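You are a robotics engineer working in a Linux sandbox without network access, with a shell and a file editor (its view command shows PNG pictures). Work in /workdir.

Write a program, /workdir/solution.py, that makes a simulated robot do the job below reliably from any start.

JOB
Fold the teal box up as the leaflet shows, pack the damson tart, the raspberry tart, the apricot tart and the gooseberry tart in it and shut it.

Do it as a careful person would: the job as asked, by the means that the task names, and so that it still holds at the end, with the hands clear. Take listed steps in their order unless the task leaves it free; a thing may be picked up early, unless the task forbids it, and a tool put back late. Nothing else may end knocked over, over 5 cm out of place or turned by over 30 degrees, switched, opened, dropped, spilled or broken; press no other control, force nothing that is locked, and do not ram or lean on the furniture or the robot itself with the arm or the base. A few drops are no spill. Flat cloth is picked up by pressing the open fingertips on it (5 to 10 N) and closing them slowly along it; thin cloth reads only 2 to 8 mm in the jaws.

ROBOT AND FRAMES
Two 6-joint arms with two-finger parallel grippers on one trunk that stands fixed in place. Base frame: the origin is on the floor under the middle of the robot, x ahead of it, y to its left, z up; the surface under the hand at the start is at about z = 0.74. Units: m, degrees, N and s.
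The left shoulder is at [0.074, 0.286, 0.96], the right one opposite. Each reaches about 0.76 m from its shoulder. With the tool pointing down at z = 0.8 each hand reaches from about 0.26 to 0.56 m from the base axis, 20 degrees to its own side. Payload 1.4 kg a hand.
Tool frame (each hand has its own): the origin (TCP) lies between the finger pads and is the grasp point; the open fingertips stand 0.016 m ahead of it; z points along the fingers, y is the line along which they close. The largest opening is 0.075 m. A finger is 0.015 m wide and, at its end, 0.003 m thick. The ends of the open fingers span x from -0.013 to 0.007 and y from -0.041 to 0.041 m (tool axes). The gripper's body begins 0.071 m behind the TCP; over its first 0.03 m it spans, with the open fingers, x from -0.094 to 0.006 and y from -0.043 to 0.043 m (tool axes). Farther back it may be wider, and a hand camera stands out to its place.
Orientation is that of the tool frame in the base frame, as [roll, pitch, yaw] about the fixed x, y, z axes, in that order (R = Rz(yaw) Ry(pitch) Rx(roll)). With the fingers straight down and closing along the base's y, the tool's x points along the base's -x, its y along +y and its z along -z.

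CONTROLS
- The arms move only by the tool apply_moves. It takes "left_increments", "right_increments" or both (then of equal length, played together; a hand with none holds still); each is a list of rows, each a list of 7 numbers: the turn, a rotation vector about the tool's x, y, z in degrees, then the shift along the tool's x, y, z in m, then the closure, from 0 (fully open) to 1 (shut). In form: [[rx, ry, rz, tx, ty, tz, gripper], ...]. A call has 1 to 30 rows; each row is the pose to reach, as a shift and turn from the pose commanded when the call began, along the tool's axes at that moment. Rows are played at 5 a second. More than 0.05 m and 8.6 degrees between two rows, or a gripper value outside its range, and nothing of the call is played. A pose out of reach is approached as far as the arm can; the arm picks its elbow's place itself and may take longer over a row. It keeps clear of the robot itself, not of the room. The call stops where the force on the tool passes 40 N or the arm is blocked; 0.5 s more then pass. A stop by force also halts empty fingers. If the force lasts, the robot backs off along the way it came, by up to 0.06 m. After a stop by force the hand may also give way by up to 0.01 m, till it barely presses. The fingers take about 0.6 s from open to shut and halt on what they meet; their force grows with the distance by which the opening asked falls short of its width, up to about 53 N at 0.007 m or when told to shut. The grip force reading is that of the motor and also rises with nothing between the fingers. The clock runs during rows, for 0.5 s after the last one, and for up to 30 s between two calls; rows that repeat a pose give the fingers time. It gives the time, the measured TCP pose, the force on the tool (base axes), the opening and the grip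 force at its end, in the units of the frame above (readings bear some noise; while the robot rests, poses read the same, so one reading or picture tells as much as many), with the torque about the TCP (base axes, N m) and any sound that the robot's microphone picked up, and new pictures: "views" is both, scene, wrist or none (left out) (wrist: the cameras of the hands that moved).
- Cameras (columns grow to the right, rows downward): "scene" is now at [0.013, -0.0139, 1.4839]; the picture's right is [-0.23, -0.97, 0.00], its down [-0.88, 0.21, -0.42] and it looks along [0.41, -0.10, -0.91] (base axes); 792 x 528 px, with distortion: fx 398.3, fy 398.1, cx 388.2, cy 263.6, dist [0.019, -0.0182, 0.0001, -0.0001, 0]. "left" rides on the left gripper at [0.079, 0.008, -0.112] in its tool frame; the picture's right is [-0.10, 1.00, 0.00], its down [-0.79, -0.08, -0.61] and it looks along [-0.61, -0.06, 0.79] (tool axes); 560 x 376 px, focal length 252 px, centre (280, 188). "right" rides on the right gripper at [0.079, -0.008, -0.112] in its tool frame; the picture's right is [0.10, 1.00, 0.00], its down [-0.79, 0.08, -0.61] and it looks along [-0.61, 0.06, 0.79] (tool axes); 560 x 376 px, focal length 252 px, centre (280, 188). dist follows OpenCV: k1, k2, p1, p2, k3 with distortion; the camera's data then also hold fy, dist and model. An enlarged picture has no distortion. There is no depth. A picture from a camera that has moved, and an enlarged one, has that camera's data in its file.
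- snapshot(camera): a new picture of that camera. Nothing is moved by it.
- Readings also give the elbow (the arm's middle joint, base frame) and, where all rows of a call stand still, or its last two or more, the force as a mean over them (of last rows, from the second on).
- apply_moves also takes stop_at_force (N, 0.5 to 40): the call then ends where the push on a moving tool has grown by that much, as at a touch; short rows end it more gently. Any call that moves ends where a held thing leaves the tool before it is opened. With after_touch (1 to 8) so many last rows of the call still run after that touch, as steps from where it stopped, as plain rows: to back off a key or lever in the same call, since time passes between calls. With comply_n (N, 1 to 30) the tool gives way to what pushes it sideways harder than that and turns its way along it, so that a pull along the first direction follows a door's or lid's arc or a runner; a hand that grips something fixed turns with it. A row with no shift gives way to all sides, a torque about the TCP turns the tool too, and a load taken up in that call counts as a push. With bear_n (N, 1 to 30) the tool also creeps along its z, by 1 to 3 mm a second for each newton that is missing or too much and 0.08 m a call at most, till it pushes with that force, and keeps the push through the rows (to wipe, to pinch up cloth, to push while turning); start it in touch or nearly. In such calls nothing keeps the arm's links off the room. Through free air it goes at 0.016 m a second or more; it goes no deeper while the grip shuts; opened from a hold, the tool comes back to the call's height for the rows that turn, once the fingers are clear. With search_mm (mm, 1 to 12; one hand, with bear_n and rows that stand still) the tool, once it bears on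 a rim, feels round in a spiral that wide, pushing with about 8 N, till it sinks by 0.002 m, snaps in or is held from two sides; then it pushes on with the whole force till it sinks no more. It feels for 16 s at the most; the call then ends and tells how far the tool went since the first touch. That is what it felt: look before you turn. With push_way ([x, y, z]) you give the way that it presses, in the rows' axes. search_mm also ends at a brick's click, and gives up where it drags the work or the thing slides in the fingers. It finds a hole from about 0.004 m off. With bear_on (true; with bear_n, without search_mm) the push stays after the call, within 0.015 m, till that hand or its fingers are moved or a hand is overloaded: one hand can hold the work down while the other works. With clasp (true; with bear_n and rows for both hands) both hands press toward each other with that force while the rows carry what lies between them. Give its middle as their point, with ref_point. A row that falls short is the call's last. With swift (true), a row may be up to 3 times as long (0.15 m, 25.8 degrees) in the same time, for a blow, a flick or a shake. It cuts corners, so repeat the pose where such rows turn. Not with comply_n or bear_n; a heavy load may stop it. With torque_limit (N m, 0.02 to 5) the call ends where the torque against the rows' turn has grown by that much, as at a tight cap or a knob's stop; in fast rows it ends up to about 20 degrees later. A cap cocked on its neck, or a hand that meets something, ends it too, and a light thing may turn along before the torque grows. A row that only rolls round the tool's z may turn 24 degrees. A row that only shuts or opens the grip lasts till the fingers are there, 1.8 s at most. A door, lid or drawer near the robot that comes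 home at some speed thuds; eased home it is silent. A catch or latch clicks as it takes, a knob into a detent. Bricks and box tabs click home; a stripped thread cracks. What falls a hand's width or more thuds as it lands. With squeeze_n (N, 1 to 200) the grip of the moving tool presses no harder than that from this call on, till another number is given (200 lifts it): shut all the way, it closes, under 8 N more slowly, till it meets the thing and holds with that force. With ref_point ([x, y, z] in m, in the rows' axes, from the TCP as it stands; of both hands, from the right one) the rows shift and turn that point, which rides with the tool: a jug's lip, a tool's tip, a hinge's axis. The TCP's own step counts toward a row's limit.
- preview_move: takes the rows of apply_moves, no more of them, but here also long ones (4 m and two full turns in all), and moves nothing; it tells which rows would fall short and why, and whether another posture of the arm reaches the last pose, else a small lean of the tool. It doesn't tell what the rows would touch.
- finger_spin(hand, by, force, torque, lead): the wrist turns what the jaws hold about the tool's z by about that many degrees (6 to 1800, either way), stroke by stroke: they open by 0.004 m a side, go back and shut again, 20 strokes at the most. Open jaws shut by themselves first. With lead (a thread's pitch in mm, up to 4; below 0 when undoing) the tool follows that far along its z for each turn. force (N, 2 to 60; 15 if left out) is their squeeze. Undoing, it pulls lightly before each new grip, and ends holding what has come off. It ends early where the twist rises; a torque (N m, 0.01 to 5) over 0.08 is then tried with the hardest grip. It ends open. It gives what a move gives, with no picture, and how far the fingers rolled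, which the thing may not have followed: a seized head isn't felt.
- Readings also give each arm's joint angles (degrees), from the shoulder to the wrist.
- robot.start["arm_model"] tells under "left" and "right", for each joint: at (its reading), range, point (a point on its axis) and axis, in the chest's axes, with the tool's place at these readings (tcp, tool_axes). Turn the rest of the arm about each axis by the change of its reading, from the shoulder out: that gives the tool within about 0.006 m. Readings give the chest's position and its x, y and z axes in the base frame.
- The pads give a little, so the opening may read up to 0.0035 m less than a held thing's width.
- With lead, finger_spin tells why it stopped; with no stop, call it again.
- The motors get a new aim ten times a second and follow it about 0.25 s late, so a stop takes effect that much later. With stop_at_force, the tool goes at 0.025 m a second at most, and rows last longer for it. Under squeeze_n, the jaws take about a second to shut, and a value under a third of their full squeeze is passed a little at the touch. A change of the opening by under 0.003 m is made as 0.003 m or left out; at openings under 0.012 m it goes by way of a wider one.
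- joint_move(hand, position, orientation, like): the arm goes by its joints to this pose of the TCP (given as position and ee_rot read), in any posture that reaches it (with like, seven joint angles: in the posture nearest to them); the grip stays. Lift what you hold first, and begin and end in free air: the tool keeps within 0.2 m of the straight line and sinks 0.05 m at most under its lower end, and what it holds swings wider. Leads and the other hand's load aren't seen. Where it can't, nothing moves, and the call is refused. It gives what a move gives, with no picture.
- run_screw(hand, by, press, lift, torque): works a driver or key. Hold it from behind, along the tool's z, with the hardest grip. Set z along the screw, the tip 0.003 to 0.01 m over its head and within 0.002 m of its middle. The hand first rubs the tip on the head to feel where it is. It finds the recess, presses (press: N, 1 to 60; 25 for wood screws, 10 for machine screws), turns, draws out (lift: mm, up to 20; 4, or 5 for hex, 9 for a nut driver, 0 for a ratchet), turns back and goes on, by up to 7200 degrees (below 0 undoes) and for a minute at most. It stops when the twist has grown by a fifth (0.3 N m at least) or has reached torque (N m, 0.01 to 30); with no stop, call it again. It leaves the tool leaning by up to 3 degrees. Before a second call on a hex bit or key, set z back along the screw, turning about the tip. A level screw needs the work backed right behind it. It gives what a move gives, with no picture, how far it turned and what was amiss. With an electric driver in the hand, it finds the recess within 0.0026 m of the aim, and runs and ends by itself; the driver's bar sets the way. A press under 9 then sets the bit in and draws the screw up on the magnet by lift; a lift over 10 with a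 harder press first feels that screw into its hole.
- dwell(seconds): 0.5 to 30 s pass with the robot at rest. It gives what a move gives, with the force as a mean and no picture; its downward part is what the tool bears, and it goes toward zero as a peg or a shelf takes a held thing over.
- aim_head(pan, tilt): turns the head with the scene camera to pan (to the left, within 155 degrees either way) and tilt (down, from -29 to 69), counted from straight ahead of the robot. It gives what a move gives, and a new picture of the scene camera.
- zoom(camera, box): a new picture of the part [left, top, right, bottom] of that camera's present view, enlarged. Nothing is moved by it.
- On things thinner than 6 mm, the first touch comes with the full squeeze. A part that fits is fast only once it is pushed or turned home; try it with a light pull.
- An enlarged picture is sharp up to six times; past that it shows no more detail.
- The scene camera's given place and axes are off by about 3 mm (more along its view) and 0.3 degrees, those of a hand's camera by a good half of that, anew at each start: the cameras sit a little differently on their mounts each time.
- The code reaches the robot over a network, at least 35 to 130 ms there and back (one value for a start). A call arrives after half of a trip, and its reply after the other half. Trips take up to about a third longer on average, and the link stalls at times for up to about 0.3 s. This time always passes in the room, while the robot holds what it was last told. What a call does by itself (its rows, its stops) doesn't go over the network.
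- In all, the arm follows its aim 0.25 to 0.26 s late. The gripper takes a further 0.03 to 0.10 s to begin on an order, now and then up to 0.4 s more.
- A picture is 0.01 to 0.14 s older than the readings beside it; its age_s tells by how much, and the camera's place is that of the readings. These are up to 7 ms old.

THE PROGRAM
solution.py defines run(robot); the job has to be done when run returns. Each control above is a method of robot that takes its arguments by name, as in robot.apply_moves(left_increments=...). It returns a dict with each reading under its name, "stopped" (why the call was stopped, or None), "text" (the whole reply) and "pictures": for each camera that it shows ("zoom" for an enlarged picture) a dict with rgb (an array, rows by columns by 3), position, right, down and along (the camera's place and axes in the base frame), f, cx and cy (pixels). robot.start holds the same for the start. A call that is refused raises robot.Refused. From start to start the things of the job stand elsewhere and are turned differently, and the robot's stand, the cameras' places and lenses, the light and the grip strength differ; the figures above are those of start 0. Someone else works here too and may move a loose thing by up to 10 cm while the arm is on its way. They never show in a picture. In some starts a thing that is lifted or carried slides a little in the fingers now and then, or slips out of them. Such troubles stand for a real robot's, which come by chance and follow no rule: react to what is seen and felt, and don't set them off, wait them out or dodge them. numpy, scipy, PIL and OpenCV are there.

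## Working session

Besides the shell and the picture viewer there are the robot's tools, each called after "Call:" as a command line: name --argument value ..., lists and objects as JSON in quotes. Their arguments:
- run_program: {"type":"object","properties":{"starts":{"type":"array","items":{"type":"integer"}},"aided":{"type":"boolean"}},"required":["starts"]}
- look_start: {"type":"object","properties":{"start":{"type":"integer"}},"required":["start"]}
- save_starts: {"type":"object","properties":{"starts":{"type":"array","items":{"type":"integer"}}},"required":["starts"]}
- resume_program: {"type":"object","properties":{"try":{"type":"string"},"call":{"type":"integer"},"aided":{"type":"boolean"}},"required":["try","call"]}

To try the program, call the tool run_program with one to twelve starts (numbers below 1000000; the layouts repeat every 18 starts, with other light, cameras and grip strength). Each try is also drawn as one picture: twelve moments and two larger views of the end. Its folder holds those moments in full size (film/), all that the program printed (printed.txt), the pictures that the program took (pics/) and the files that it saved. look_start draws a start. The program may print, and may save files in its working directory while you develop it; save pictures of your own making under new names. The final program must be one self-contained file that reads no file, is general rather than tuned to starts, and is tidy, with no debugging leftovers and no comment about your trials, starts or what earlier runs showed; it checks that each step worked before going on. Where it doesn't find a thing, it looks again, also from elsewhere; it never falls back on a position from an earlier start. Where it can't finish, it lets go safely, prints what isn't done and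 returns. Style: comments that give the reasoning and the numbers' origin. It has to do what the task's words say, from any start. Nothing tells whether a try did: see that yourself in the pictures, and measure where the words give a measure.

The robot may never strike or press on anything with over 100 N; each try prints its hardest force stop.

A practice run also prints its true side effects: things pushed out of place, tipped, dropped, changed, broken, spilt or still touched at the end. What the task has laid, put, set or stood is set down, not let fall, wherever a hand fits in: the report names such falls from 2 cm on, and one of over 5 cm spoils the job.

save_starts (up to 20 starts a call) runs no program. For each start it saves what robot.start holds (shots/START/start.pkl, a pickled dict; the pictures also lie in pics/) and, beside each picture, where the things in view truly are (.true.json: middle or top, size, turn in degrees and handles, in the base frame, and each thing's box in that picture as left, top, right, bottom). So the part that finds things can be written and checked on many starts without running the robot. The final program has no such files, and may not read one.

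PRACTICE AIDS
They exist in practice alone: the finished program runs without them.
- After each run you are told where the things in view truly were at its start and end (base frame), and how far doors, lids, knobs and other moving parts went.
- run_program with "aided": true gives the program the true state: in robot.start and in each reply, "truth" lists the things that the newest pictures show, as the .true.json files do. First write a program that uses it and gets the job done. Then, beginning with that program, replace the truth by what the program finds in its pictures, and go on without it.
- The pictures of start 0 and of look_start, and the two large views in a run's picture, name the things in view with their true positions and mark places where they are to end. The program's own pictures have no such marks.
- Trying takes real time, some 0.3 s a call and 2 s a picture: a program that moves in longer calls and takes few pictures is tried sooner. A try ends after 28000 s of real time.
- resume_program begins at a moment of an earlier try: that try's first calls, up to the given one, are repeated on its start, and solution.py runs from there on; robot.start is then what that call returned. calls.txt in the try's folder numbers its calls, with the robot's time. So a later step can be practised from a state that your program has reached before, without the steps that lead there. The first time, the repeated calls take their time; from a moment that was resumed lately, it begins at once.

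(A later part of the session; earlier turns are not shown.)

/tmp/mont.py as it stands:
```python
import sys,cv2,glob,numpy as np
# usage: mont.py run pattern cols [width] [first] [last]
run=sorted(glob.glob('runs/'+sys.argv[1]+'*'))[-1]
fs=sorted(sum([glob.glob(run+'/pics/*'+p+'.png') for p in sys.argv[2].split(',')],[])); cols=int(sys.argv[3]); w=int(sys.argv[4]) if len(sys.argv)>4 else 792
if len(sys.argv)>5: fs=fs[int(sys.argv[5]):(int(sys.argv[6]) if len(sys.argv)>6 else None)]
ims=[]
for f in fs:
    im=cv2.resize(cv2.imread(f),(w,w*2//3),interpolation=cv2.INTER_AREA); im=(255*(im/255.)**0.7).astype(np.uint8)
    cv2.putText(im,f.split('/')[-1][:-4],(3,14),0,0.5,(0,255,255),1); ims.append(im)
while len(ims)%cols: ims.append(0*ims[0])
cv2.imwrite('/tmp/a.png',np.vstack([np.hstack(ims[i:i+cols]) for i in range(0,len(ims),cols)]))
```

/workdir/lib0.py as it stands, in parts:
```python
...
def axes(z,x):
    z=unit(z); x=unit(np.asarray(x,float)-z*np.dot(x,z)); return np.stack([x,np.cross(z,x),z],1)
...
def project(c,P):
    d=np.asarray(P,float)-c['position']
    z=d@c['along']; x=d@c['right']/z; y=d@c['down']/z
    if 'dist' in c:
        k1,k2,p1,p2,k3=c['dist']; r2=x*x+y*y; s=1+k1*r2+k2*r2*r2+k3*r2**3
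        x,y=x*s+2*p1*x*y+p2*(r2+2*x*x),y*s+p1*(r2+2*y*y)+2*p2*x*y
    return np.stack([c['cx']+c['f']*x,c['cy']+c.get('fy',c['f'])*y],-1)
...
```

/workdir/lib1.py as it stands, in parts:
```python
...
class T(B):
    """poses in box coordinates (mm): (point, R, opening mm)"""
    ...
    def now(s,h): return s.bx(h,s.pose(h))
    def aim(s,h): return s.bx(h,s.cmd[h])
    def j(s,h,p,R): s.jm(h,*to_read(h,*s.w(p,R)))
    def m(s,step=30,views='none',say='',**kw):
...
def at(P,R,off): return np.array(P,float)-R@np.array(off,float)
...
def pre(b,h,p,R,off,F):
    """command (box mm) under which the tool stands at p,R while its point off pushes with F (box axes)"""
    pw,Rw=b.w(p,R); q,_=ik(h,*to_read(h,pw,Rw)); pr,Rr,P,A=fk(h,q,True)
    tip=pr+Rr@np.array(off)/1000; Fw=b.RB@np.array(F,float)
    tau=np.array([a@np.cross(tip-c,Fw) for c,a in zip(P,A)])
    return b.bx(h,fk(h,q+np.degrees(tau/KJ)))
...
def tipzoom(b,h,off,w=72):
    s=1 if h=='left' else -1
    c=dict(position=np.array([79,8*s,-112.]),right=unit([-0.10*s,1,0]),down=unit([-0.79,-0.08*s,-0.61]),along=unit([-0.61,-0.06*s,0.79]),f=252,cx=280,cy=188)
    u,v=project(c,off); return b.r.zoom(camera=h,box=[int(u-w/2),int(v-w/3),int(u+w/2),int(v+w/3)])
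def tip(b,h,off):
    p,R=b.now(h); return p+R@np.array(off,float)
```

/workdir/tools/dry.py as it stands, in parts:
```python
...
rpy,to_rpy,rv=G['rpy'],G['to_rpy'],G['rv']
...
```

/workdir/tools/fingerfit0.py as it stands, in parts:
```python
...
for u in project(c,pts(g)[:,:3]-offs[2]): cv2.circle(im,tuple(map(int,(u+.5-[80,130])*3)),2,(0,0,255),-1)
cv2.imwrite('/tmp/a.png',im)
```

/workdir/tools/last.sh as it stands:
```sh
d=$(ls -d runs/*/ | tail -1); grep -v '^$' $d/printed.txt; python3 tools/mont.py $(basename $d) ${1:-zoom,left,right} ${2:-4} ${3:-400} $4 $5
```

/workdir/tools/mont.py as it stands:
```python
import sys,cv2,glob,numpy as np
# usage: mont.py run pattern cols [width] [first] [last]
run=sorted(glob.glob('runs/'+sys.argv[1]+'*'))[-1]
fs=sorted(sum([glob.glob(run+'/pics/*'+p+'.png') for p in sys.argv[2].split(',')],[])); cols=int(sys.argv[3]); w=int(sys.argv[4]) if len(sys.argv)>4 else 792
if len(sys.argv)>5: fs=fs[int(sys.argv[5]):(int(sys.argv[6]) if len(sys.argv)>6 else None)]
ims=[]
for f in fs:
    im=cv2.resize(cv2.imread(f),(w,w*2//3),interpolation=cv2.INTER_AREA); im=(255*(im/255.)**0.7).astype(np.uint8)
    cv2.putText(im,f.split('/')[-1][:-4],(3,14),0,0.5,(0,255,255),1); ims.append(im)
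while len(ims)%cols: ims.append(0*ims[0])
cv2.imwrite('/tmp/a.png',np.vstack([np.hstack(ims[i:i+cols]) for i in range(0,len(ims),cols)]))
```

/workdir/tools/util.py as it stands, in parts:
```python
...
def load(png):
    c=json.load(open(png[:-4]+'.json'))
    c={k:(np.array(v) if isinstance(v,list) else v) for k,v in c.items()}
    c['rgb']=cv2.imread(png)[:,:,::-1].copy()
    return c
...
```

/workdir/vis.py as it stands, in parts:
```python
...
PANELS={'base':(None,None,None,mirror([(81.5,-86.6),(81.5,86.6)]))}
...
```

```bash
cd /workdir && sh tools/last.sh zoom 4 400 -12 2>&1 | tail -60
```

```text
 l t7 [-99.2  20.4  32. ] e [-0.6  0.4  3. ] [-0.2 -0.1  0.1] F [-0.  0.  1.] o74.9     435 58 741 y6 t0
(-2.4, 74) l t9 [-103.4   21.    19.1] e [3.7 0.5 6.1] [ 0.2 -1.   0.2] F [-2. -0. 10.] o74.9     435 58 741 y6 t0
[-65.8  21.2   3.7] [-140.7   20.8    2.6] 0.1
(-2.4, 74) l t11 [-105.3   21.5   16.8] e [12.7  0.4 10.7] [ 1.1 -4.2 -0.1] F [-1. -2. 22.] o74.9     435 58 741 y6 t0
[-67.5  21.7   1.4] [-142.4   21.3    0.2] 0.2
(-2.4, 70) l t12 [-102.9   21.3   16.9] e [12.6  0.2 10.7] [ 1.5 -4.4 -0.1] F [-3. -2. 22.] o69.8     434 58 741 y5 t0
[-67.7  21.6   1.6] [-137.4   21.3    0.1] 0.1
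(-2.4, 66) l t13 [-101.4   21.1   16.7] e [13.5  0.  10.4] [ 1.3 -4.3 -0.2] F [-2. -1. 23.] o65.6     434 58 741 y5 t0
[-68.3  21.4   1.5] [-133.9   21.1   -0. ] 0.1
(0, 63) l t14 [-99.8  21.4  18.2] e [13.6  0.6 10. ] [ 1.  -4.1 -0.2] F [-2. -1. 20.] o64.0    left_side=2.8 434 58 741 y5 t0
[-67.9  21.4   1.9] [-131.9   21.3    2.4] 7.0
(4, 63) l t16 [-98.3  21.4  20. ] e [10.5  1.3  9.4] [ 1.3 -3.8 -0. ] F [-3. -0. 22.] o63.7    left_side=7.3 434 58 741 y5 t0
[-67.6  21.6   1.9] [-131.1   21.4    6.2] 5.8
(8, 60) l t17 [-96.5  21.1  22.3] e [8.6 1.6 9.9] [ 1.4 -2.9  0.1] F [-2. -1. 20.] o63.0    left_side=12.6 434 58 741 y5 t0
[-67.4  21.3   2.2] [-129.8   21.3   10.6] 14.7
(14, 60) l t18 [-93.4  21.4  25. ] e [ 4.   2.7 10.9] [ 1.6 -1.5  0.4] F [-2.  0. 20.] o62.4    left_side=20.6 434 58 741 y5 t0
[-66.8  21.6   2.2] [-127.4   21.6   16.8] 10.6
(20, 57) l t20 [-91.1  21.2  26.8] e [-1.3  3.2 12.6] [ 1.7 -0.2  0.8] F [-0. -1. 20.] o58.2    left_side=4.0 436 58 741 y6 t0
[-68.9  21.3   2.1] [-123.8   21.4   21.3] 0.1
(28, 54) l t21 [-85.7  21.3  28.4] e [-5.6  3.9 16.1] [2.  1.  1.3] F [ 0. -1. 21.] o54.7    left_side=4.0 435 58 741 y6 t0
[-68.4  21.3   1.8] [-117.3   21.7   26.3] 0.1
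(36, 54) l t23 [-81.3  21.4  30.2] e [-10.1   4.3  21.1] [2.3 2.8 1.6] F [ 0. -1. 21.] o54.4    left_side=4.0 435 58 741 y6 t0
[-68.1  21.1   1.5] [-112.8   22.    32.5] 0.0
 l t25 [-93.9  21.5  39.9] e [-3.4  2.3  7. ] [1.1 1.1 0.3] F [-2.  3.  4.] o74.6    left_side=4.0 432 59 741 y5 t0
[-73.2  21.6   5. ] [-133.4   21.7   48.9] 0.0
 l t26 [-94.9  21.5  67.4] e [-0.9  1.5 -2.1] [ 0.1 -0.2  0. ] F [ 3. -2. -1.] o74.9    left_side=4.0 432 59 742 y5 t0
[-73.9  21.6  32.5] [-134.6   21.5   76.3] 0.0
```

```bash
cd /workdir
cat > exp.py <<'E'
def main(robot):
    b=T(robot,[.435,.0583,.74],5.62)
    R0=axes([0,0,-1],[0,1,0])       # tool y = +X
    def pose(a,o,x,N,dz=0,w=None):
        w=w or o
        R=rv([0,a,0])@R0; off=[0,w/2,16]; p=at([x,20,3+1.5+dz],R,off)
        return (*pre(b,'left',p,R,off,[0,0,-N]),o)
    b.j('left',*pose(-2.4,74,-61,0,60)[:2])
    b.m(left=[pose(-2.4,74,-61,0,10)]*3)
    def show(z=0):
        print('     ',tip(b,'left',[0,b.last['left_opening']*500,16]),tip(b,'left',[0,-b.last['left_opening']*500,16]),b.last['left_gripper_force'])
        if z: tipzoom(b,'left',[0,0,16],250)
    for a,o,x,N,w in ((-1,75,-61,8,75),(0,75,-61,18,75),(0,63,-61,18,67),(8,60,-62,18,65),(16,57,-64,18,62),(24,54,-66,18,59),(32,51,-68,18,56),(40,47,-70,18,52)):
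        p,R,_=pose(a,o,x,N,0,w); b.g['left']=1-o/75
        b.m(left=[(*b.aim('left'),o),(p,R,o),(p,R,o)],step=4,say=str((a,o))); show(a>10)
    b.m(left=[pose(40,75,-70,0,5)]*3); show(1)
    b.m(left=[pose(40,75,-70,0,30)]*3); show(1)
E
cat lib0.py lib1.py exp.py > solution.py && python3 tools/dry.py
```

```text
dry ok
```

Call:
resume_program --try "003_start2" --call 2 --aided true

```text
start 2: the program ran to its end; ended at 24 s after 18 calls; force stops 1, the hardest at 49 N; side effects: none; picture: runs/026_start2/film.png
truly, at the start (base frame, m): teal box middle [0.435, 0.058, 0.741], turned 6.0 degrees; damson tart middle [0.435, -0.321, 0.761], turned -39.0 degrees; teal box inside top [0.435, 0.06, 0.743], turned 6.0 degrees; raspberry tart middle [0.501, -0.374, 0.761], turned -16.0 degrees; apricot tart middle [0.492, -0.251, 0.761], turned 7.0 degrees; gooseberry tart middle [0.557, -0.304, 0.761], turned 30.0 degrees; teal box left side middle [0.33, 0.048, 0.741], turned to 0.0 degrees (shut 90.0, open 0.0); teal box left front ear middle [0.341, -0.064, 0.741], turned to -0.0 degrees (shut 90.0, open 0.0); teal box left back ear middle [0.319, 0.158, 0.741], turned to 0.0 degrees (shut 90.0, open 0.0); teal box front wall middle [0.446, -0.052, 0.741], turned to -0.0 degrees (shut 90.0, open 0.0); teal box back wall middle [0.424, 0.169, 0.741], turned to -0.0 degrees (shut 90.0, open 0.0); cooling board middle [0.496, -0.312, 0.746], turned -39.0 degrees; teal box wall top middle [0.448, -0.079, 0.741], turned to -0.0 degrees (shut 90.0, open 0.0); teal box inner wall middle [0.451, -0.106, 0.741], turned to 0.0 degrees (shut 90.0, open 0.0); teal box left lid wing middle [0.319, 0.268, 0.741], turned to 0.0 degrees (shut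 90.0, open 0.0); teal box right side middle [0.54, 0.069, 0.741], turned to 0.0 degrees (shut 90.0, open 0.0)
truly, at the end (base frame, m): teal box middle [0.44, 0.054, 0.741], turned 6.0 degrees; damson tart middle [0.435, -0.321, 0.761], turned -39.0 degrees; teal box inside top [0.439, 0.056, 0.743], turned 6.0 degrees; raspberry tart middle [0.501, -0.374, 0.761], turned -16.0 degrees; apricot tart middle [0.492, -0.251, 0.761], turned 7.0 degrees; gooseberry tart middle [0.557, -0.304, 0.761], turned 30.0 degrees; teal box left side middle [0.335, 0.043, 0.742], turned to 0.5 degrees (shut 90.0, open 0.0); teal box left back ear middle [0.323, 0.153, 0.742], turned to 0.1 degrees (shut 90.0, open 0.0); teal box back wall middle [0.428, 0.165, 0.742], turned to 0.1 degrees (shut 90.0, open 0.0); teal box left front ear middle [0.347, -0.068, 0.742], turned to 0.1 degrees (shut 90.0, open 0.0); teal box front wall middle [0.451, -0.056, 0.742], turned to 0.2 degrees (shut 90.0, open 0.0); teal box wall top middle [0.454, -0.083, 0.742], turned to 0.0 degrees (shut 90.0, open 0.0); teal box right side middle [0.545, 0.066, 0.742], turned to 0.1 degrees (shut 90.0, open 0.0); teal box left lid wing middle [0.322, 0.263, 0.742], turned to 0.0 degrees (shut 90.0, open 0.0); teal box inner wall middle [0.457, -0.11, 0.742], turned to -0.0 degrees (shut 90.0, open 0.0); teal box lid middle [0.417, 0.269, 0.742], turned to -0.1 degrees (shut 90.0, open 0.0)
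truly, parts that move: teal box left side turns from 90 (shut) to 0 (open) degrees: 0 at the start, 0 to 0.5 on the way, 0.5 at the end; teal box left front ear turns from 90 (shut) to 0 (open) degrees: -0 at the start, -0 to 0.1 on the way, 0.1 at the end; teal box left back ear turns from 90 (shut) to 0 (open) degrees: 0 at the start, 0 to 0.1 on the way, 0.1 at the end; teal box front wall turns from 90 (shut) to 0 (open) degrees: -0 at the start, -0 to 0.2 on the way, 0.2 at the end; teal box back wall turns from 90 (shut) to 0 (open) degrees: -0 at the start, -0 to 0.1 on the way, 0.1 at the end; teal box wall top turns from 90 (shut) to 0 (open) degrees: -0 at the start, -0 to -0 on the way, 0 at the end; teal box inner wall turns from 90 (shut) to 0 (open) degrees: 0 at the start, 0 to 0 on the way, -0 at the end; teal box left lid wing turns from 90 (shut) to 0 (open) degrees: 0 at the start, 0 to 0 on the way, 0 at the end
56.3     433 58 741 y5 t0
      [-67.3  20.8   2.1] [-121.4   20.9   17.6] 0.1
(24, 54) l t18 [-84.8  21.2  27.3] e [-3.9  3.6 13.2] [1.4 0.7 1.1] F [-0. -1. 19.] o52.8     433 58 741 y5 t0
      [-66.9  21.2   2.1] [-115.4   21.5   23.1] 0.1
(32, 51) l t19 [-80.5  20.7  29.4] e [-8.9  3.5 18.1] [1.9 2.  1.5] F [ 0. -0. 19.] o52.8     433 58 741 y5 t0
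      [-66.   20.5   2.1] [-111.4   21.2   29.2] 0.1
(40, 47) l t21 [-74.8  18.   31.6] e [0. 0. 0.] [0. 0. 0.] F [-5.  3.  6.] o46.4 in row 5 (left hand): the force on the tool passed i    434 57 741 y6 t0
      [-65.7  18.9   5. ] [-102.9   16.7   32.6] 0.0
MARGIN left 0.20371273598112793
 l t23 [-81.8  15.4  40.8] e [ 6.6 -4.6 -5.1] [-1.3 -2.2  0.5] F [-2.  1.  6.] o74.6     440 54 741 y6 t0
      [-62.1  14.8   5.3] [-121.1   15.3   51. ] 0.1
MARGIN left -3.2361228490880194
 l t24 [-83.2  16.7  46.7] e [  5.2  -3.3 -24.2] [-2.3 -2.2 -0.9] F [ 2. -3. -3.] o74.9     440 54 741 y6 t0
      [-63.4  15.   11.2] [-122.6   17.8   57. ] 0.0
```

```bash
cd /workdir && sh tools/last.sh zoom 3 400 -6 2>&1 | head -14
```

```text
 l t7 [-99.2  20.4  32. ] e [-0.6  0.4  3. ] [-0.2 -0.1  0.1] F [-0.  0.  1.] o74.9     435 58 741 y6 t0
(-1, 75) l t9 [-103.6   20.3   19.8] e [ 3.2 -0.   5.7] [ 0.1 -1.3  0.2] F [-1. -3. 10.] o74.9     435 58 741 y6 t0
      [-66.2  20.4   3.7] [-141.1   20.     3.8] 0.1
(0, 75) l t11 [-104.9   21.    18.5] e [11.   0.3 10.4] [ 1.  -3.9 -0.1] F [-1. -2. 22.] o74.9     435 58 741 y6 t0
      [-67.8  21.2   1.7] [-142.7   20.9    3.3] 0.0
(0, 63) l t12 [-99.7  21.   18.1] e [11.3  0.3 10.1] [ 1.2 -4.  -0.1] F [-2. -3. 22.] o62.7     434 58 741 y5 t0
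      [-68.6  21.2   1.7] [-131.3   21.     2.6] 0.2
(8, 60) l t14 [-94.7  20.7  21.9] e [6.5 1.2 9.4] [ 1.  -2.4  0. ] F [-2. -1. 22.] o59.5     434 58 741 y5 t0
      [-67.6  20.7   1.8] [-126.5   20.8   10.4] 0.2
(16, 57) l t16 [-90.   20.8  25.2] e [ 1.1  2.4 10.6] [ 1.2 -0.6  0.6] F [-2. -2. 20.] o56.3     433 58 741 y5 t0
      [-67.3  20.8   2.1] [-121.4   20.9   17.6] 0.1
(24, 54) l t18 [-84.8  21.2  27.3] e [-3.9  3.6 13.2] [1.4 0.7 1.1] F [-0. -1. 19.] o52.8     433 58 741 y5 t0
      [-66.9  21.2   2.1] [-115.4   21.5   23.1] 0.1
(32, 51) l t19 [-80.5  20.7  29.4] e [-8.9  3.5 18.1] [1.9 2.  1.5] F [ 0. -0. 19.] o52.8     433 58 741 y5 t0
```

```bash
cd /workdir && cat > exp.py <<'E'
def main(robot):
    b=T(robot,[.435,.0583,.74],5.62)
    R0=axes([0,0,-1],[0,1,0])       # tool y = +X
    def pose(a,o,x,N,dz=0,w=None):
        w=w or o
        R=rv([0,a,0])@R0; off=[0,w/2,16]; p=at([x,70,3+1.5+dz],R,off)
        return (*pre(b,'left',p,R,off,[0,0,-N]),o)
    b.j('left',*pose(-3,74,-61,0,60)[:2])
    b.m(left=[pose(-3,75,-61,0,10)]*3)
    def show(z=0):
        print('     ',tip(b,'left',[0,b.last['left_opening']*500,16]),tip(b,'left',[0,-b.last['left_opening']*500,16]),b.last['left_gripper_force'])
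        if z: tipzoom(b,'left',[0,0,16],250)
    for a,o,x,N,w in ((-3,75,-61,0,75),(-3,75,-61,18,75),(-3,63,-61,18,67),(8,60,-62,18,65),(16,57,-64,18,62),(24,54,-66,18,59),(32,51,-68,18,56),(40,47,-70,18,52)):
        p,R,_=pose(a,o,x,N,0 if N else -2,w); b.g['left']=1-o/75
        b.m(left=[(*b.aim('left'),o),(p,R,o),(p,R,o)],step=4,say=str((a,o))); show(a>10)
    b.m(left=[pose(40,75,-70,0,5)]*3); show(1)
    b.m(left=[pose(30,75,-70,0,30)]*3); show(1)
E
cat lib0.py lib1.py exp.py > solution.py && python3 tools/dry.py
```

```text
dry ok
```

Call:
resume_program --try "003_start2" --call 2 --aided true

```text
start 2: the program ran to its end; ended at 25 s after 18 calls; force stops 0; side effects: none; picture: runs/027_start2/film.png
truly, at the start (base frame, m): teal box middle [0.435, 0.058, 0.741], turned 6.0 degrees; damson tart middle [0.435, -0.321, 0.761], turned -39.0 degrees; teal box inside top [0.435, 0.06, 0.743], turned 6.0 degrees; raspberry tart middle [0.501, -0.374, 0.761], turned -16.0 degrees; apricot tart middle [0.492, -0.251, 0.761], turned 7.0 degrees; gooseberry tart middle [0.557, -0.304, 0.761], turned 30.0 degrees; teal box left side middle [0.33, 0.048, 0.741], turned to 0.0 degrees (shut 90.0, open 0.0); teal box left front ear middle [0.341, -0.064, 0.741], turned to -0.0 degrees (shut 90.0, open 0.0); teal box left back ear middle [0.319, 0.158, 0.741], turned to 0.0 degrees (shut 90.0, open 0.0); teal box front wall middle [0.446, -0.052, 0.741], turned to -0.0 degrees (shut 90.0, open 0.0); teal box back wall middle [0.424, 0.169, 0.741], turned to -0.0 degrees (shut 90.0, open 0.0); cooling board middle [0.496, -0.312, 0.746], turned -39.0 degrees; teal box wall top middle [0.448, -0.079, 0.741], turned to -0.0 degrees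 (shut 90.0, open 0.0); teal box inner wall middle [0.451, -0.106, 0.741], turned to 0.0 degrees (shut 90.0, open 0.0); teal box left lid wing middle [0.319, 0.268, 0.741], turned to 0.0 degrees (shut 90.0, open 0.0); teal box right side middle [0.54, 0.069, 0.741], turned to 0.0 degrees (shut 90.0, open 0.0)
truly, at the end (base frame, m): teal box middle [0.433, 0.058, 0.742], turned 5.0 degrees; damson tart middle [0.435, -0.321, 0.761], turned -39.0 degrees; teal box inside top [0.433, 0.06, 0.743], turned 5.0 degrees; raspberry tart middle [0.501, -0.374, 0.761], turned -16.0 degrees; apricot tart middle [0.492, -0.251, 0.761], turned 7.0 degrees; gooseberry tart middle [0.557, -0.304, 0.761], turned 30.0 degrees; teal box left back ear middle [0.318, 0.158, 0.742], turned to 0.1 degrees (shut 90.0, open 0.0); teal box left side middle [0.328, 0.048, 0.742], turned to 0.1 degrees (shut 90.0, open 0.0); teal box back wall middle [0.423, 0.169, 0.742], turned to 0.0 degrees (shut 90.0, open 0.0); teal box left lid wing middle [0.318, 0.268, 0.742], turned to 0.0 degrees (shut 90.0, open 0.0); teal box lid middle [0.413, 0.274, 0.742], turned to -0.0 degrees (shut 90.0, open 0.0); teal box left front ear middle [0.339, -0.064, 0.742], turned to 0.0 degrees (shut 90.0, open 0.0); teal box front wall middle [0.444, -0.052, 0.742], turned to 0.0 degrees (shut 90.0, open 0.0); teal box right back ear middle [0.528, 0.178, 0.742], turned to 0.0 degrees (shut 90.0, open 0.0); teal box right side middle [0.539, 0.068, 0.742], turned to 0.0 degrees (shut 90.0, open 0.0); teal box wall top middle [0.446, -0.079, 0.742], turned to 0.0 degrees (shut 90.0, open 0.0)
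truly, parts that move: teal box left side turns from 90 (shut) to 0 (open) degrees: 0 at the start, 0 to 14.6 on the way, 0.1 at the end; teal box left front ear turns from 90 (shut) to 0 (open) degrees: -0 at the start, -0 to -0 on the way, 0 at the end; teal box left back ear turns from 90 (shut) to 0 (open) degrees: 0 at the start, 0 to 0.1 on the way, 0.1 at the end; teal box front wall turns from 90 (shut) to 0 (open) degrees: -0 at the start, -0 to -0 on the way, 0 at the end; teal box back wall turns from 90 (shut) to 0 (open) degrees: -0 at the start, -0 to 0.1 on the way, 0 at the end; teal box wall top turns from 90 (shut) to 0 (open) degrees: -0 at the start, -0 to -0 on the way, 0 at the end; teal box inner wall turns from 90 (shut) to 0 (open) degrees: 0 at the start, 0 to 0 on the way, 0 at the end; teal box left lid wing turns from 90 (shut) to 0 (open) degrees: 0 at the start, 0 to 0 on the way, 0 at the end
5   71.4   11.4] 10.9
(16, 57) l t16 [-92.7  71.2  25.7] e [-1.6  4.1  9.3] [1.8 0.  0.7] F [-3. -2. 19.] o57.0     435 58 741 y5 t0
      [-70.   71.4   2.2] [-124.6   71.2   18.5] 0.1
(24, 54) l t18 [-87.3  71.2  27.9] e [-6.4  4.9 12. ] [2.1 1.5 1.1] F [-1.  0. 17.] o53.4     434 58 741 y5 t0
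      [-69.5  71.3   2.3] [-118.2   71.4   24.2] 0.1
(32, 51) l t20 [-82.3  71.4  29. ] e [-10.9   5.4  16.1] [2.2 2.7 1.6] F [ 0.  0. 17.] o49.9     434 58 741 y5 t0
      [-69.4  71.2   2.3] [-111.9   71.7   28.4] 0.1
(40, 47) l t22 [-76.8  72.   29. ] e [-13.8   6.1  21.6] [2.8 4.  1.7] F [-1. -0. 15.] o46.4     434 58 741 y5 t0
      [-69.   71.8   2. ] [-104.9   72.6   31.3] 0.0
 l t23 [-90.3  70.7  47.2] e [-1.8  0.7  1.4] [0.1 0.6 0.1] F [ 4. -2. -2.] o74.6     433 58 742 y5 t0
      [-72.4  70.8  10.8] [-129.    70.5   59.4] 0.0
 l t25 [-96.   69.8  67.1] e [-1.5 -0.2 -0. ] [-0.1  0.5 -0.1] F [ 1.  1. -1.] o74.6     433 58 742 y5 t0
      [-71.9  69.7  34.4] [-136.2   69.9   72.2] 0.0
```

```bash
cd /workdir && sh tools/last.sh zoom 3 400 -6 2>&1 | head -14
```

```text
 l t7 [-100.9   72.1   29.6] e [-1.6  2.1  1.1] [-0.1  0.   0. ] F [0. 0. 0.] o74.9     435 58 741 y6 t0
(-3, 75) l t9 [-99.3  70.6  19.2] e [-0.1  0.6  2.7] [0.1 0.2 0. ] F [-3.  2.  7.] o74.9     435 58 741 y6 t0
      [-61.2  70.6   5.1] [-136.    70.6    1.4] 0.1
(-3, 75) l t11 [-103.7   70.5   16.3] e [16.   0.6  8.9] [ 1.1 -4.3 -0.6] F [ 0.  0. 23.] o74.6     435 58 741 y6 t0
      [-66.   70.3   1.3] [-140.6   70.5   -0.6] 0.0
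(-3, 63) l t13 [-101.    71.5   16.5] e [13.8  1.6  9. ] [ 1.5 -4.3 -0.3] F [-2. -2. 23.] o65.6     433 58 741 y5 t0
      [-67.7  71.6   1.5] [-133.3   71.4   -0.5] 16.9
(8, 60) l t15 [-96.3  71.4  22.4] e [5.2 3.2 8. ] [ 1.7 -1.8  0.1] F [-3. -2. 23.] o62.1    left_side=14.6 433 58 741 y5 t0
      [-68.1  71.6   1.8] [-129.5   71.4   11.4] 10.9
(16, 57) l t16 [-92.7  71.2  25.7] e [-1.6  4.1  9.3] [1.8 0.  0.7] F [-3. -2. 19.] o57.0     435 58 741 y5 t0
      [-70.   71.4   2.2] [-124.6   71.2   18.5] 0.1
(24, 54) l t18 [-87.3  71.2  27.9] e [-6.4  4.9 12. ] [2.1 1.5 1.1] F [-1.  0. 17.] o53.4     434 58 741 y5 t0
      [-69.5  71.3   2.3] [-118.2   71.4   24.2] 0.1
(32, 51) l t20 [-82.3  71.4  29. ] e [-10.9   5.4  16.1] [2.2 2.7 1.6] F [ 0.  0. 17.] o49.9     434 58 741 y5 t0
```

```bash
cd /workdir && cat > exp.py <<'E'
def main(robot):
    b=T(robot,[.435,.0583,.74],5.62)
    R0=axes([0,0,-1],[0,1,0])       # tool y = +X
    def pose(a,o,x,N,dz=0,w=None):
        w=w or o
        R=rv([0,a,0])@R0; off=[0,w/2,16]; p=at([x,70,3+1.5+dz],R,off)
        return (*pre(b,'left',p,R,off,[0,0,-N]),o)
    b.j('left',*pose(-3,74,-61,0,60)[:2])
    b.m(left=[pose(-3,75,-61,0,10)]*3)
    def show(z=0):
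        w=b.last['left_opening']*500; ti=tip(b,'left',[0,w,16]); F=b.RB.T@b.last['left_force']; M=b.RB.T@b.last['left_wrist_torque']+np.cross((b.now('left')[0]-ti)/1000,F)
        print('     ',ti,tip(b,'left',[0,-w,16]),b.last['left_gripper_force'],'M',M.round(2).tolist())
        if z: tipzoom(b,'left',[0,0,16],250)
    for a,o,x,N,w in ((-3,75,-61,0,75),(-3,75,-58,22,75),(-3,63,-58,22,67)):
        p,R,_=pose(a,o,x,N,0 if N else -2,w); b.g['left']=1-o/75
        b.m(left=[(*b.aim('left'),o),(p,R,o),(p,R,o)],step=4,say=str((a,o))); show(a>10)
    for a,w in ((-3,65),(2,65),(8,64),(16,63),(24,62),(32,60),(40,57)):
        p,R,_=pose(a,0,-60,24,0,w); b.g['left']=1
        b.m(left=[(p,R,0),(p,R,0)],step=4,say=str((a,w)),squeeze_n=14); show(a>10)
    b.m(left=[pose(40,75,-66,0,5)]*3); show(1)
    b.m(left=[pose(30,75,-70,0,30)]*3); show(1)
E
cat lib0.py lib1.py exp.py > solution.py && python3 tools/dry.py
```

```text
dry ok
```

Call:
resume_program --try "003_start2" --call 2 --aided true

```text
start 2: the program ran to its end; ended at 27 s after 20 calls; force stops 0; side effects: none; picture: runs/028_start2/film.png
truly, at the start (base frame, m): teal box middle [0.435, 0.058, 0.741], turned 6.0 degrees; damson tart middle [0.435, -0.321, 0.761], turned -39.0 degrees; teal box inside top [0.435, 0.06, 0.743], turned 6.0 degrees; raspberry tart middle [0.501, -0.374, 0.761], turned -16.0 degrees; apricot tart middle [0.492, -0.251, 0.761], turned 7.0 degrees; gooseberry tart middle [0.557, -0.304, 0.761], turned 30.0 degrees; teal box left side middle [0.33, 0.048, 0.741], turned to 0.0 degrees (shut 90.0, open 0.0); teal box left front ear middle [0.341, -0.064, 0.741], turned to -0.0 degrees (shut 90.0, open 0.0); teal box left back ear middle [0.319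, 0.158, 0.741], turned to 0.0 degrees (shut 90.0, open 0.0); teal box front wall middle [0.446, -0.052, 0.741], turned to -0.0 degrees (shut 90.0, open 0.0); teal box back wall middle [0.424, 0.169, 0.741], turned to -0.0 degrees (shut 90.0, open 0.0); cooling board middle [0.496, -0.312, 0.746], turned -39.0 degrees; teal box wall top middle [0.448, -0.079, 0.741], turned to -0.0 degrees (shut 90.0, open 0.0); teal box inner wall middle [0.451, -0.106, 0.741], turned to 0.0 degrees (shut 90.0, open 0.0); teal box left lid wing middle [0.319, 0.268, 0.741], turned to 0.0 degrees (shut 90.0, open 0.0); teal box right side middle [0.54, 0.069, 0.741], turned to 0.0 degrees (shut 90.0, open 0.0)
truly, at the end (base frame, m): teal box middle [0.433, 0.059, 0.742], turned 6.0 degrees; damson tart middle [0.435, -0.321, 0.761], turned -39.0 degrees; teal box inside top [0.433, 0.06, 0.743], turned 6.0 degrees; raspberry tart middle [0.501, -0.374, 0.761], turned -16.0 degrees; apricot tart middle [0.492, -0.251, 0.761], turned 7.0 degrees; gooseberry tart middle [0.557, -0.304, 0.761], turned 30.0 degrees; teal box left back ear middle [0.318, 0.158, 0.746], turned to 0.0 degrees (shut 90.0, open 0.0); teal box left side middle [0.329, 0.048, 0.746], turned to 10.7 degrees (shut 90.0, open 0.0); teal box back wall middle [0.423, 0.169, 0.742], turned to 0.0 degrees (shut 90.0, open 0.0); teal box left lid wing middle [0.317, 0.268, 0.742], turned to 0.0 degrees (shut 90.0, open 0.0); teal box lid middle [0.412, 0.274, 0.742], turned to -0.0 degrees (shut 90.0, open 0.0); teal box left front ear middle [0.34, -0.063, 0.746], turned to 0.0 degrees (shut 90.0, open 0.0); teal box front wall middle [0.444, -0.052, 0.742], turned to 0.0 degrees (shut 90.0, open 0.0); teal box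 right back ear middle [0.528, 0.179, 0.742], turned to 0.0 degrees (shut 90.0, open 0.0); teal box right side middle [0.538, 0.069, 0.742], turned to 0.0 degrees (shut 90.0, open 0.0); teal box wall top middle [0.447, -0.079, 0.742], turned to -0.0 degrees (shut 90.0, open 0.0)
truly, parts that move: teal box left side turns from 90 (shut) to 0 (open) degrees: 0 at the start, 0 to 26.1 on the way, 10.7 at the end; teal box left front ear turns from 90 (shut) to 0 (open) degrees: -0 at the start, -0 to -0 on the way, 0 at the end; teal box left back ear turns from 90 (shut) to 0 (open) degrees: 0 at the start, 0 to 0 on the way, 0 at the end; teal box front wall turns from 90 (shut) to 0 (open) degrees: -0 at the start, -0 to -0 on the way, 0 at the end; teal box back wall turns from 90 (shut) to 0 (open) degrees: -0 at the start, -0 to 0.1 on the way, 0 at the end; teal box wall top turns from 90 (shut) to 0 (open) degrees: -0 at the start, -0 to -0 on the way, -0 at the end; teal box inner wall turns from 90 (shut) to 0 (open) degrees: 0 at the start, 0 to 0 on the way, 0 at the end; teal box left lid wing turns from 90 (shut) to 0 (open) degrees: 0 at the start, 0 to 0 on the way, 0 at the end
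5, -0.31, 0.03]
(24, 62) l t20 [-84.4  72.1  26.7] e [-9.4  7.  15.5] [2.4 2.6 1.4] F [ 1. -1. 21.] o48.6    left_side=10.7 434 58 741 y5 t0
      [-69.1  72.1   2. ] [-113.2   72.2   22.5] 0.1 M [0.18, 0.03, 0.05]
(32, 60) l t22 [-72.   71.   20.7] e [-10.2   6.5  13.5] [2.2 2.6 1.2] F [ 3. -2. 10.] o14.7    left_side=10.7 431 58 741 y5 t0
      [-73.8  70.8   3.2] [-86.5  71.3  10.7] 0.0 M [0.17, 0.09, -0.03]
(40, 57) l t24 [-65.9  71.   15.1] e [-16.    6.6  14.7] [2.9 4.1 1.7] F [-6.  3.  7.] o0.0    left_side=10.7 429 58 741 y5 t0
      [-75.7  71.1   2.5] [-75.7  71.1   2.5] 9.4 M [0.01, -0.03, 0.05]
 l t25 [-86.6  68.7  45.9] e [-2.2 -1.3  0. ] [0.  0.3 0.1] F [ 4. -3. -2.] o74.9    left_side=10.7 433 59 742 y6 t0
      [-68.4  68.7   9.5] [-125.5   68.6   57.9] 0.1 M [0.15, 0.21, 0.06]
 l t27 [-95.3  70.   64.4] e [-0.8 -0.  -2.7] [-0.2  0.6 -0.2] F [ 4. -3. -2.] o74.9    left_side=10.7 433 59 742 y6 t0
      [-71.2  69.8  31.6] [-135.6   70.2   69.6] 0.0 M [0.09, 0.11, 0.07]
```

```bash
cd /workdir && sh tools/last.sh zoom 3 400 -6 2>&1 | head -18
```

```text
 l t7 [-100.6   72.    29.4] e [-1.3  2.   0.9] [-0.1  0.2  0. ] F [-1. -1.  2.] o74.9     435 58 741 y6 t0
(-3, 75) l t9 [-99.4  70.6  19.1] e [-0.1  0.6  2.5] [ 0.1  0.4 -0.1] F [-3.  3.  7.] o74.9     435 58 741 y6 t0
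      [-61.3  70.6   4.8] [-136.1   70.7    1.4] 0.0 M [-0.09, 0.44, -0.09]
(-3, 75) l t11 [-103.3   72.6   15.6] e [18.   2.8 10.5] [ 2.  -5.3 -0.5] F [-1. -2. 25.] o74.9     435 58 741 y6 t0
      [-65.6  72.8   0.4] [-140.5   72.6   -1.2] 0.1 M [0.13, 0.04, 0.02]
(-3, 63) l t13 [-101.1   72.8   15.9] e [15.2  3.  10.7] [ 2.3 -4.6 -0.5] F [-3. -4. 25.] o65.6    left_side=0.9 434 58 741 y6 t0
      [-68.1  73.    0.4] [-133.7   72.9   -0.6] 15.5 M [0.27, -0.06, 0.12]
(-3, 65) l t14 [-101.6   72.7   15.5] e [17.5  2.9 11.3] [ 2.3 -5.3 -0.5] F [-0. -3. 28.] o65.6    left_side=0.7 434 58 741 y6 t0
      [-68.6  72.9   0.1] [-134.2   72.8   -1. ] 15.6 M [0.28, 0.02, 0.13]
(2, 65) l t15 [-99.3  73.   18.3] e [12.7  4.2 10.5] [ 2.5 -3.8 -0.4] F [-3. -2. 28.] o65.3    left_side=7.5 434 58 741 y6 t0
      [-67.8  73.2   0.2] [-133.    73.2    4.5] 14.1 M [0.18, -0.21, -0.02]
(8, 64) l t16 [-95.8  72.7  21.9] e [ 6.3  5.1 11.1] [ 2.4 -2.1 -0. ] F [-3. -2. 25.] o64.6    left_side=15.7 434 58 741 y6 t0
      [-66.6  72.9   0.8] [-130.3   72.8   11.5] 10.5 M [0.23, -0.29, -0.04]
(16, 63) l t18 [-90.7  72.   25.8] e [-2.2  5.8 13.4] [2.4 0.1 0.7] F [-1. -2. 24.] o63.0    left_side=26.1 434 58 741 y6 t0
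      [-65.3  72.1   1.2] [-125.5   72.1   19.7] 10.0 M [0.05, -0.31, 0.03]
(24, 62) l t20 [-84.4  72.1  26.7] e [-9.4  7.  15.5] [2.4 2.6 1.4] F [ 1. -1. 21.] o48.6    left_side=10.7 434 58 741 y5 t0
      [-69.1  72.1   2. ] [-113.2   72.2   22.5] 0.1 M [0.18, 0.03, 0.05]
(32, 60) l t22 [-72.   71.   20.7] e [-10.2   6.5  13.5] [2.2 2.6 1.2] F [ 3. -2. 10.] o14.7    left_side=10.7 431 58 741 y5 t0
```

```bash
cd /workdir
cat > /tmp/lay.py <<'E'
import pickle,glob,json,sys
sys.path.insert(0,'tools'); from util import *
exec(open('lib0.py').read()); exec(open('vis.py').read())
tiles=[]
for s in range(18):
    c=load(glob.glob(f'shots/{s}/pics/*scene.png')[0]); 
    T=json.load(open(glob.glob(f'shots/{s}/pics/*scene.true.json')[0]))
    T=T if isinstance(T,list) else T.get('things',T)
    xs=np.linspace(1.0,0.0,250); ys=np.linspace(0.8,-0.7,375)
    P=np.stack([*np.meshgrid(xs,ys,indexing='ij'),np.full((250,375),.74)],-1)
    uv=project(c,P).astype(np.float32); im=cv2.remap(c['rgb'],uv[...,0],uv[...,1],cv2.INTER_LINEAR)
    px=lambda p:(int((0.8-p[1])*250),int((1-p[0])*250))
    t={k['name']:k for k in T}; b=t.get('teal box')
    if b:
        R=rv([0,0,b['yaw']])[:2,:2]
        for n,(_,_,_,poly) in PANELS.items(): cv2.polylines(im,[np.array([px(b['centre'][:2]+R@q/1000) for q in np.array(poly)])],True,(0,255,255),1)
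    for sy in(.3,-.3): cv2.circle(im,px([.06,sy]),130,(255,0,0),1); cv2.circle(im,px([.06,sy]),3,(255,0,0),-1)
    cb=t.get('cooling board',{})
    print(s,b and (b['centre'][:2],b['yaw']),cb.get('centre',[0,0])[:2],cb.get('yaw'))
    cv2.putText(im,str(s),(3,16),0,0.6,(255,255,0),2); tiles.append(im)
tiles+=[0*tiles[0]]*2
cv2.imwrite('/tmp/a.png',np.vstack([np.hstack(tiles[i:i+5]) for i in range(0,20,5)])[:,:,::-1])
E
python3 /tmp/lay.py
```

```text
0 ([0.368, 0.126], 37.0) [0.385, -0.278] -147.0
1 ([0.476, 0.154], -13.0) [0.347, -0.135] -101.0
2 ([0.435, 0.058], 6.0) [0.496, -0.312] -39.0
3 ([0.518, 0.296], -12.0) [0.507, -0.089] 27.0
4 ([0.325, 0.297], 14.0) [0.475, -0.127] -174.0
5 ([0.426, 0.081], -25.0) [0.364, -0.286] 38.0
6 ([0.347, 0.221], -36.0) [0, 0] None
7 ([0.488, 0.114], -16.0) [0.46, -0.323] 12.0
8 ([0.388, 0.035], -2.0) [0, 0] None
9 ([0.341, 0.189], 35.0) [0.446, -0.209] -64.0
10 ([0.314, 0.326], 19.0) [0.412, -0.154] -18.0
11 ([0.344, 0.268], -15.0) [0, 0] None
12 ([0.434, 0.338], -5.0) [0.379, -0.045] -149.0
13 ([0.408, 0.082], 13.0) [0.38, -0.303] 137.0
14 ([0.468, 0.136], -23.0) [0, 0] None
15 ([0.328, 0.156], -5.0) [0, 0] None
16 ([0.35, 0.087], 52.0) [0, 0] None
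17 ([0.463, 0.248], 17.0) [0, 0] None
```

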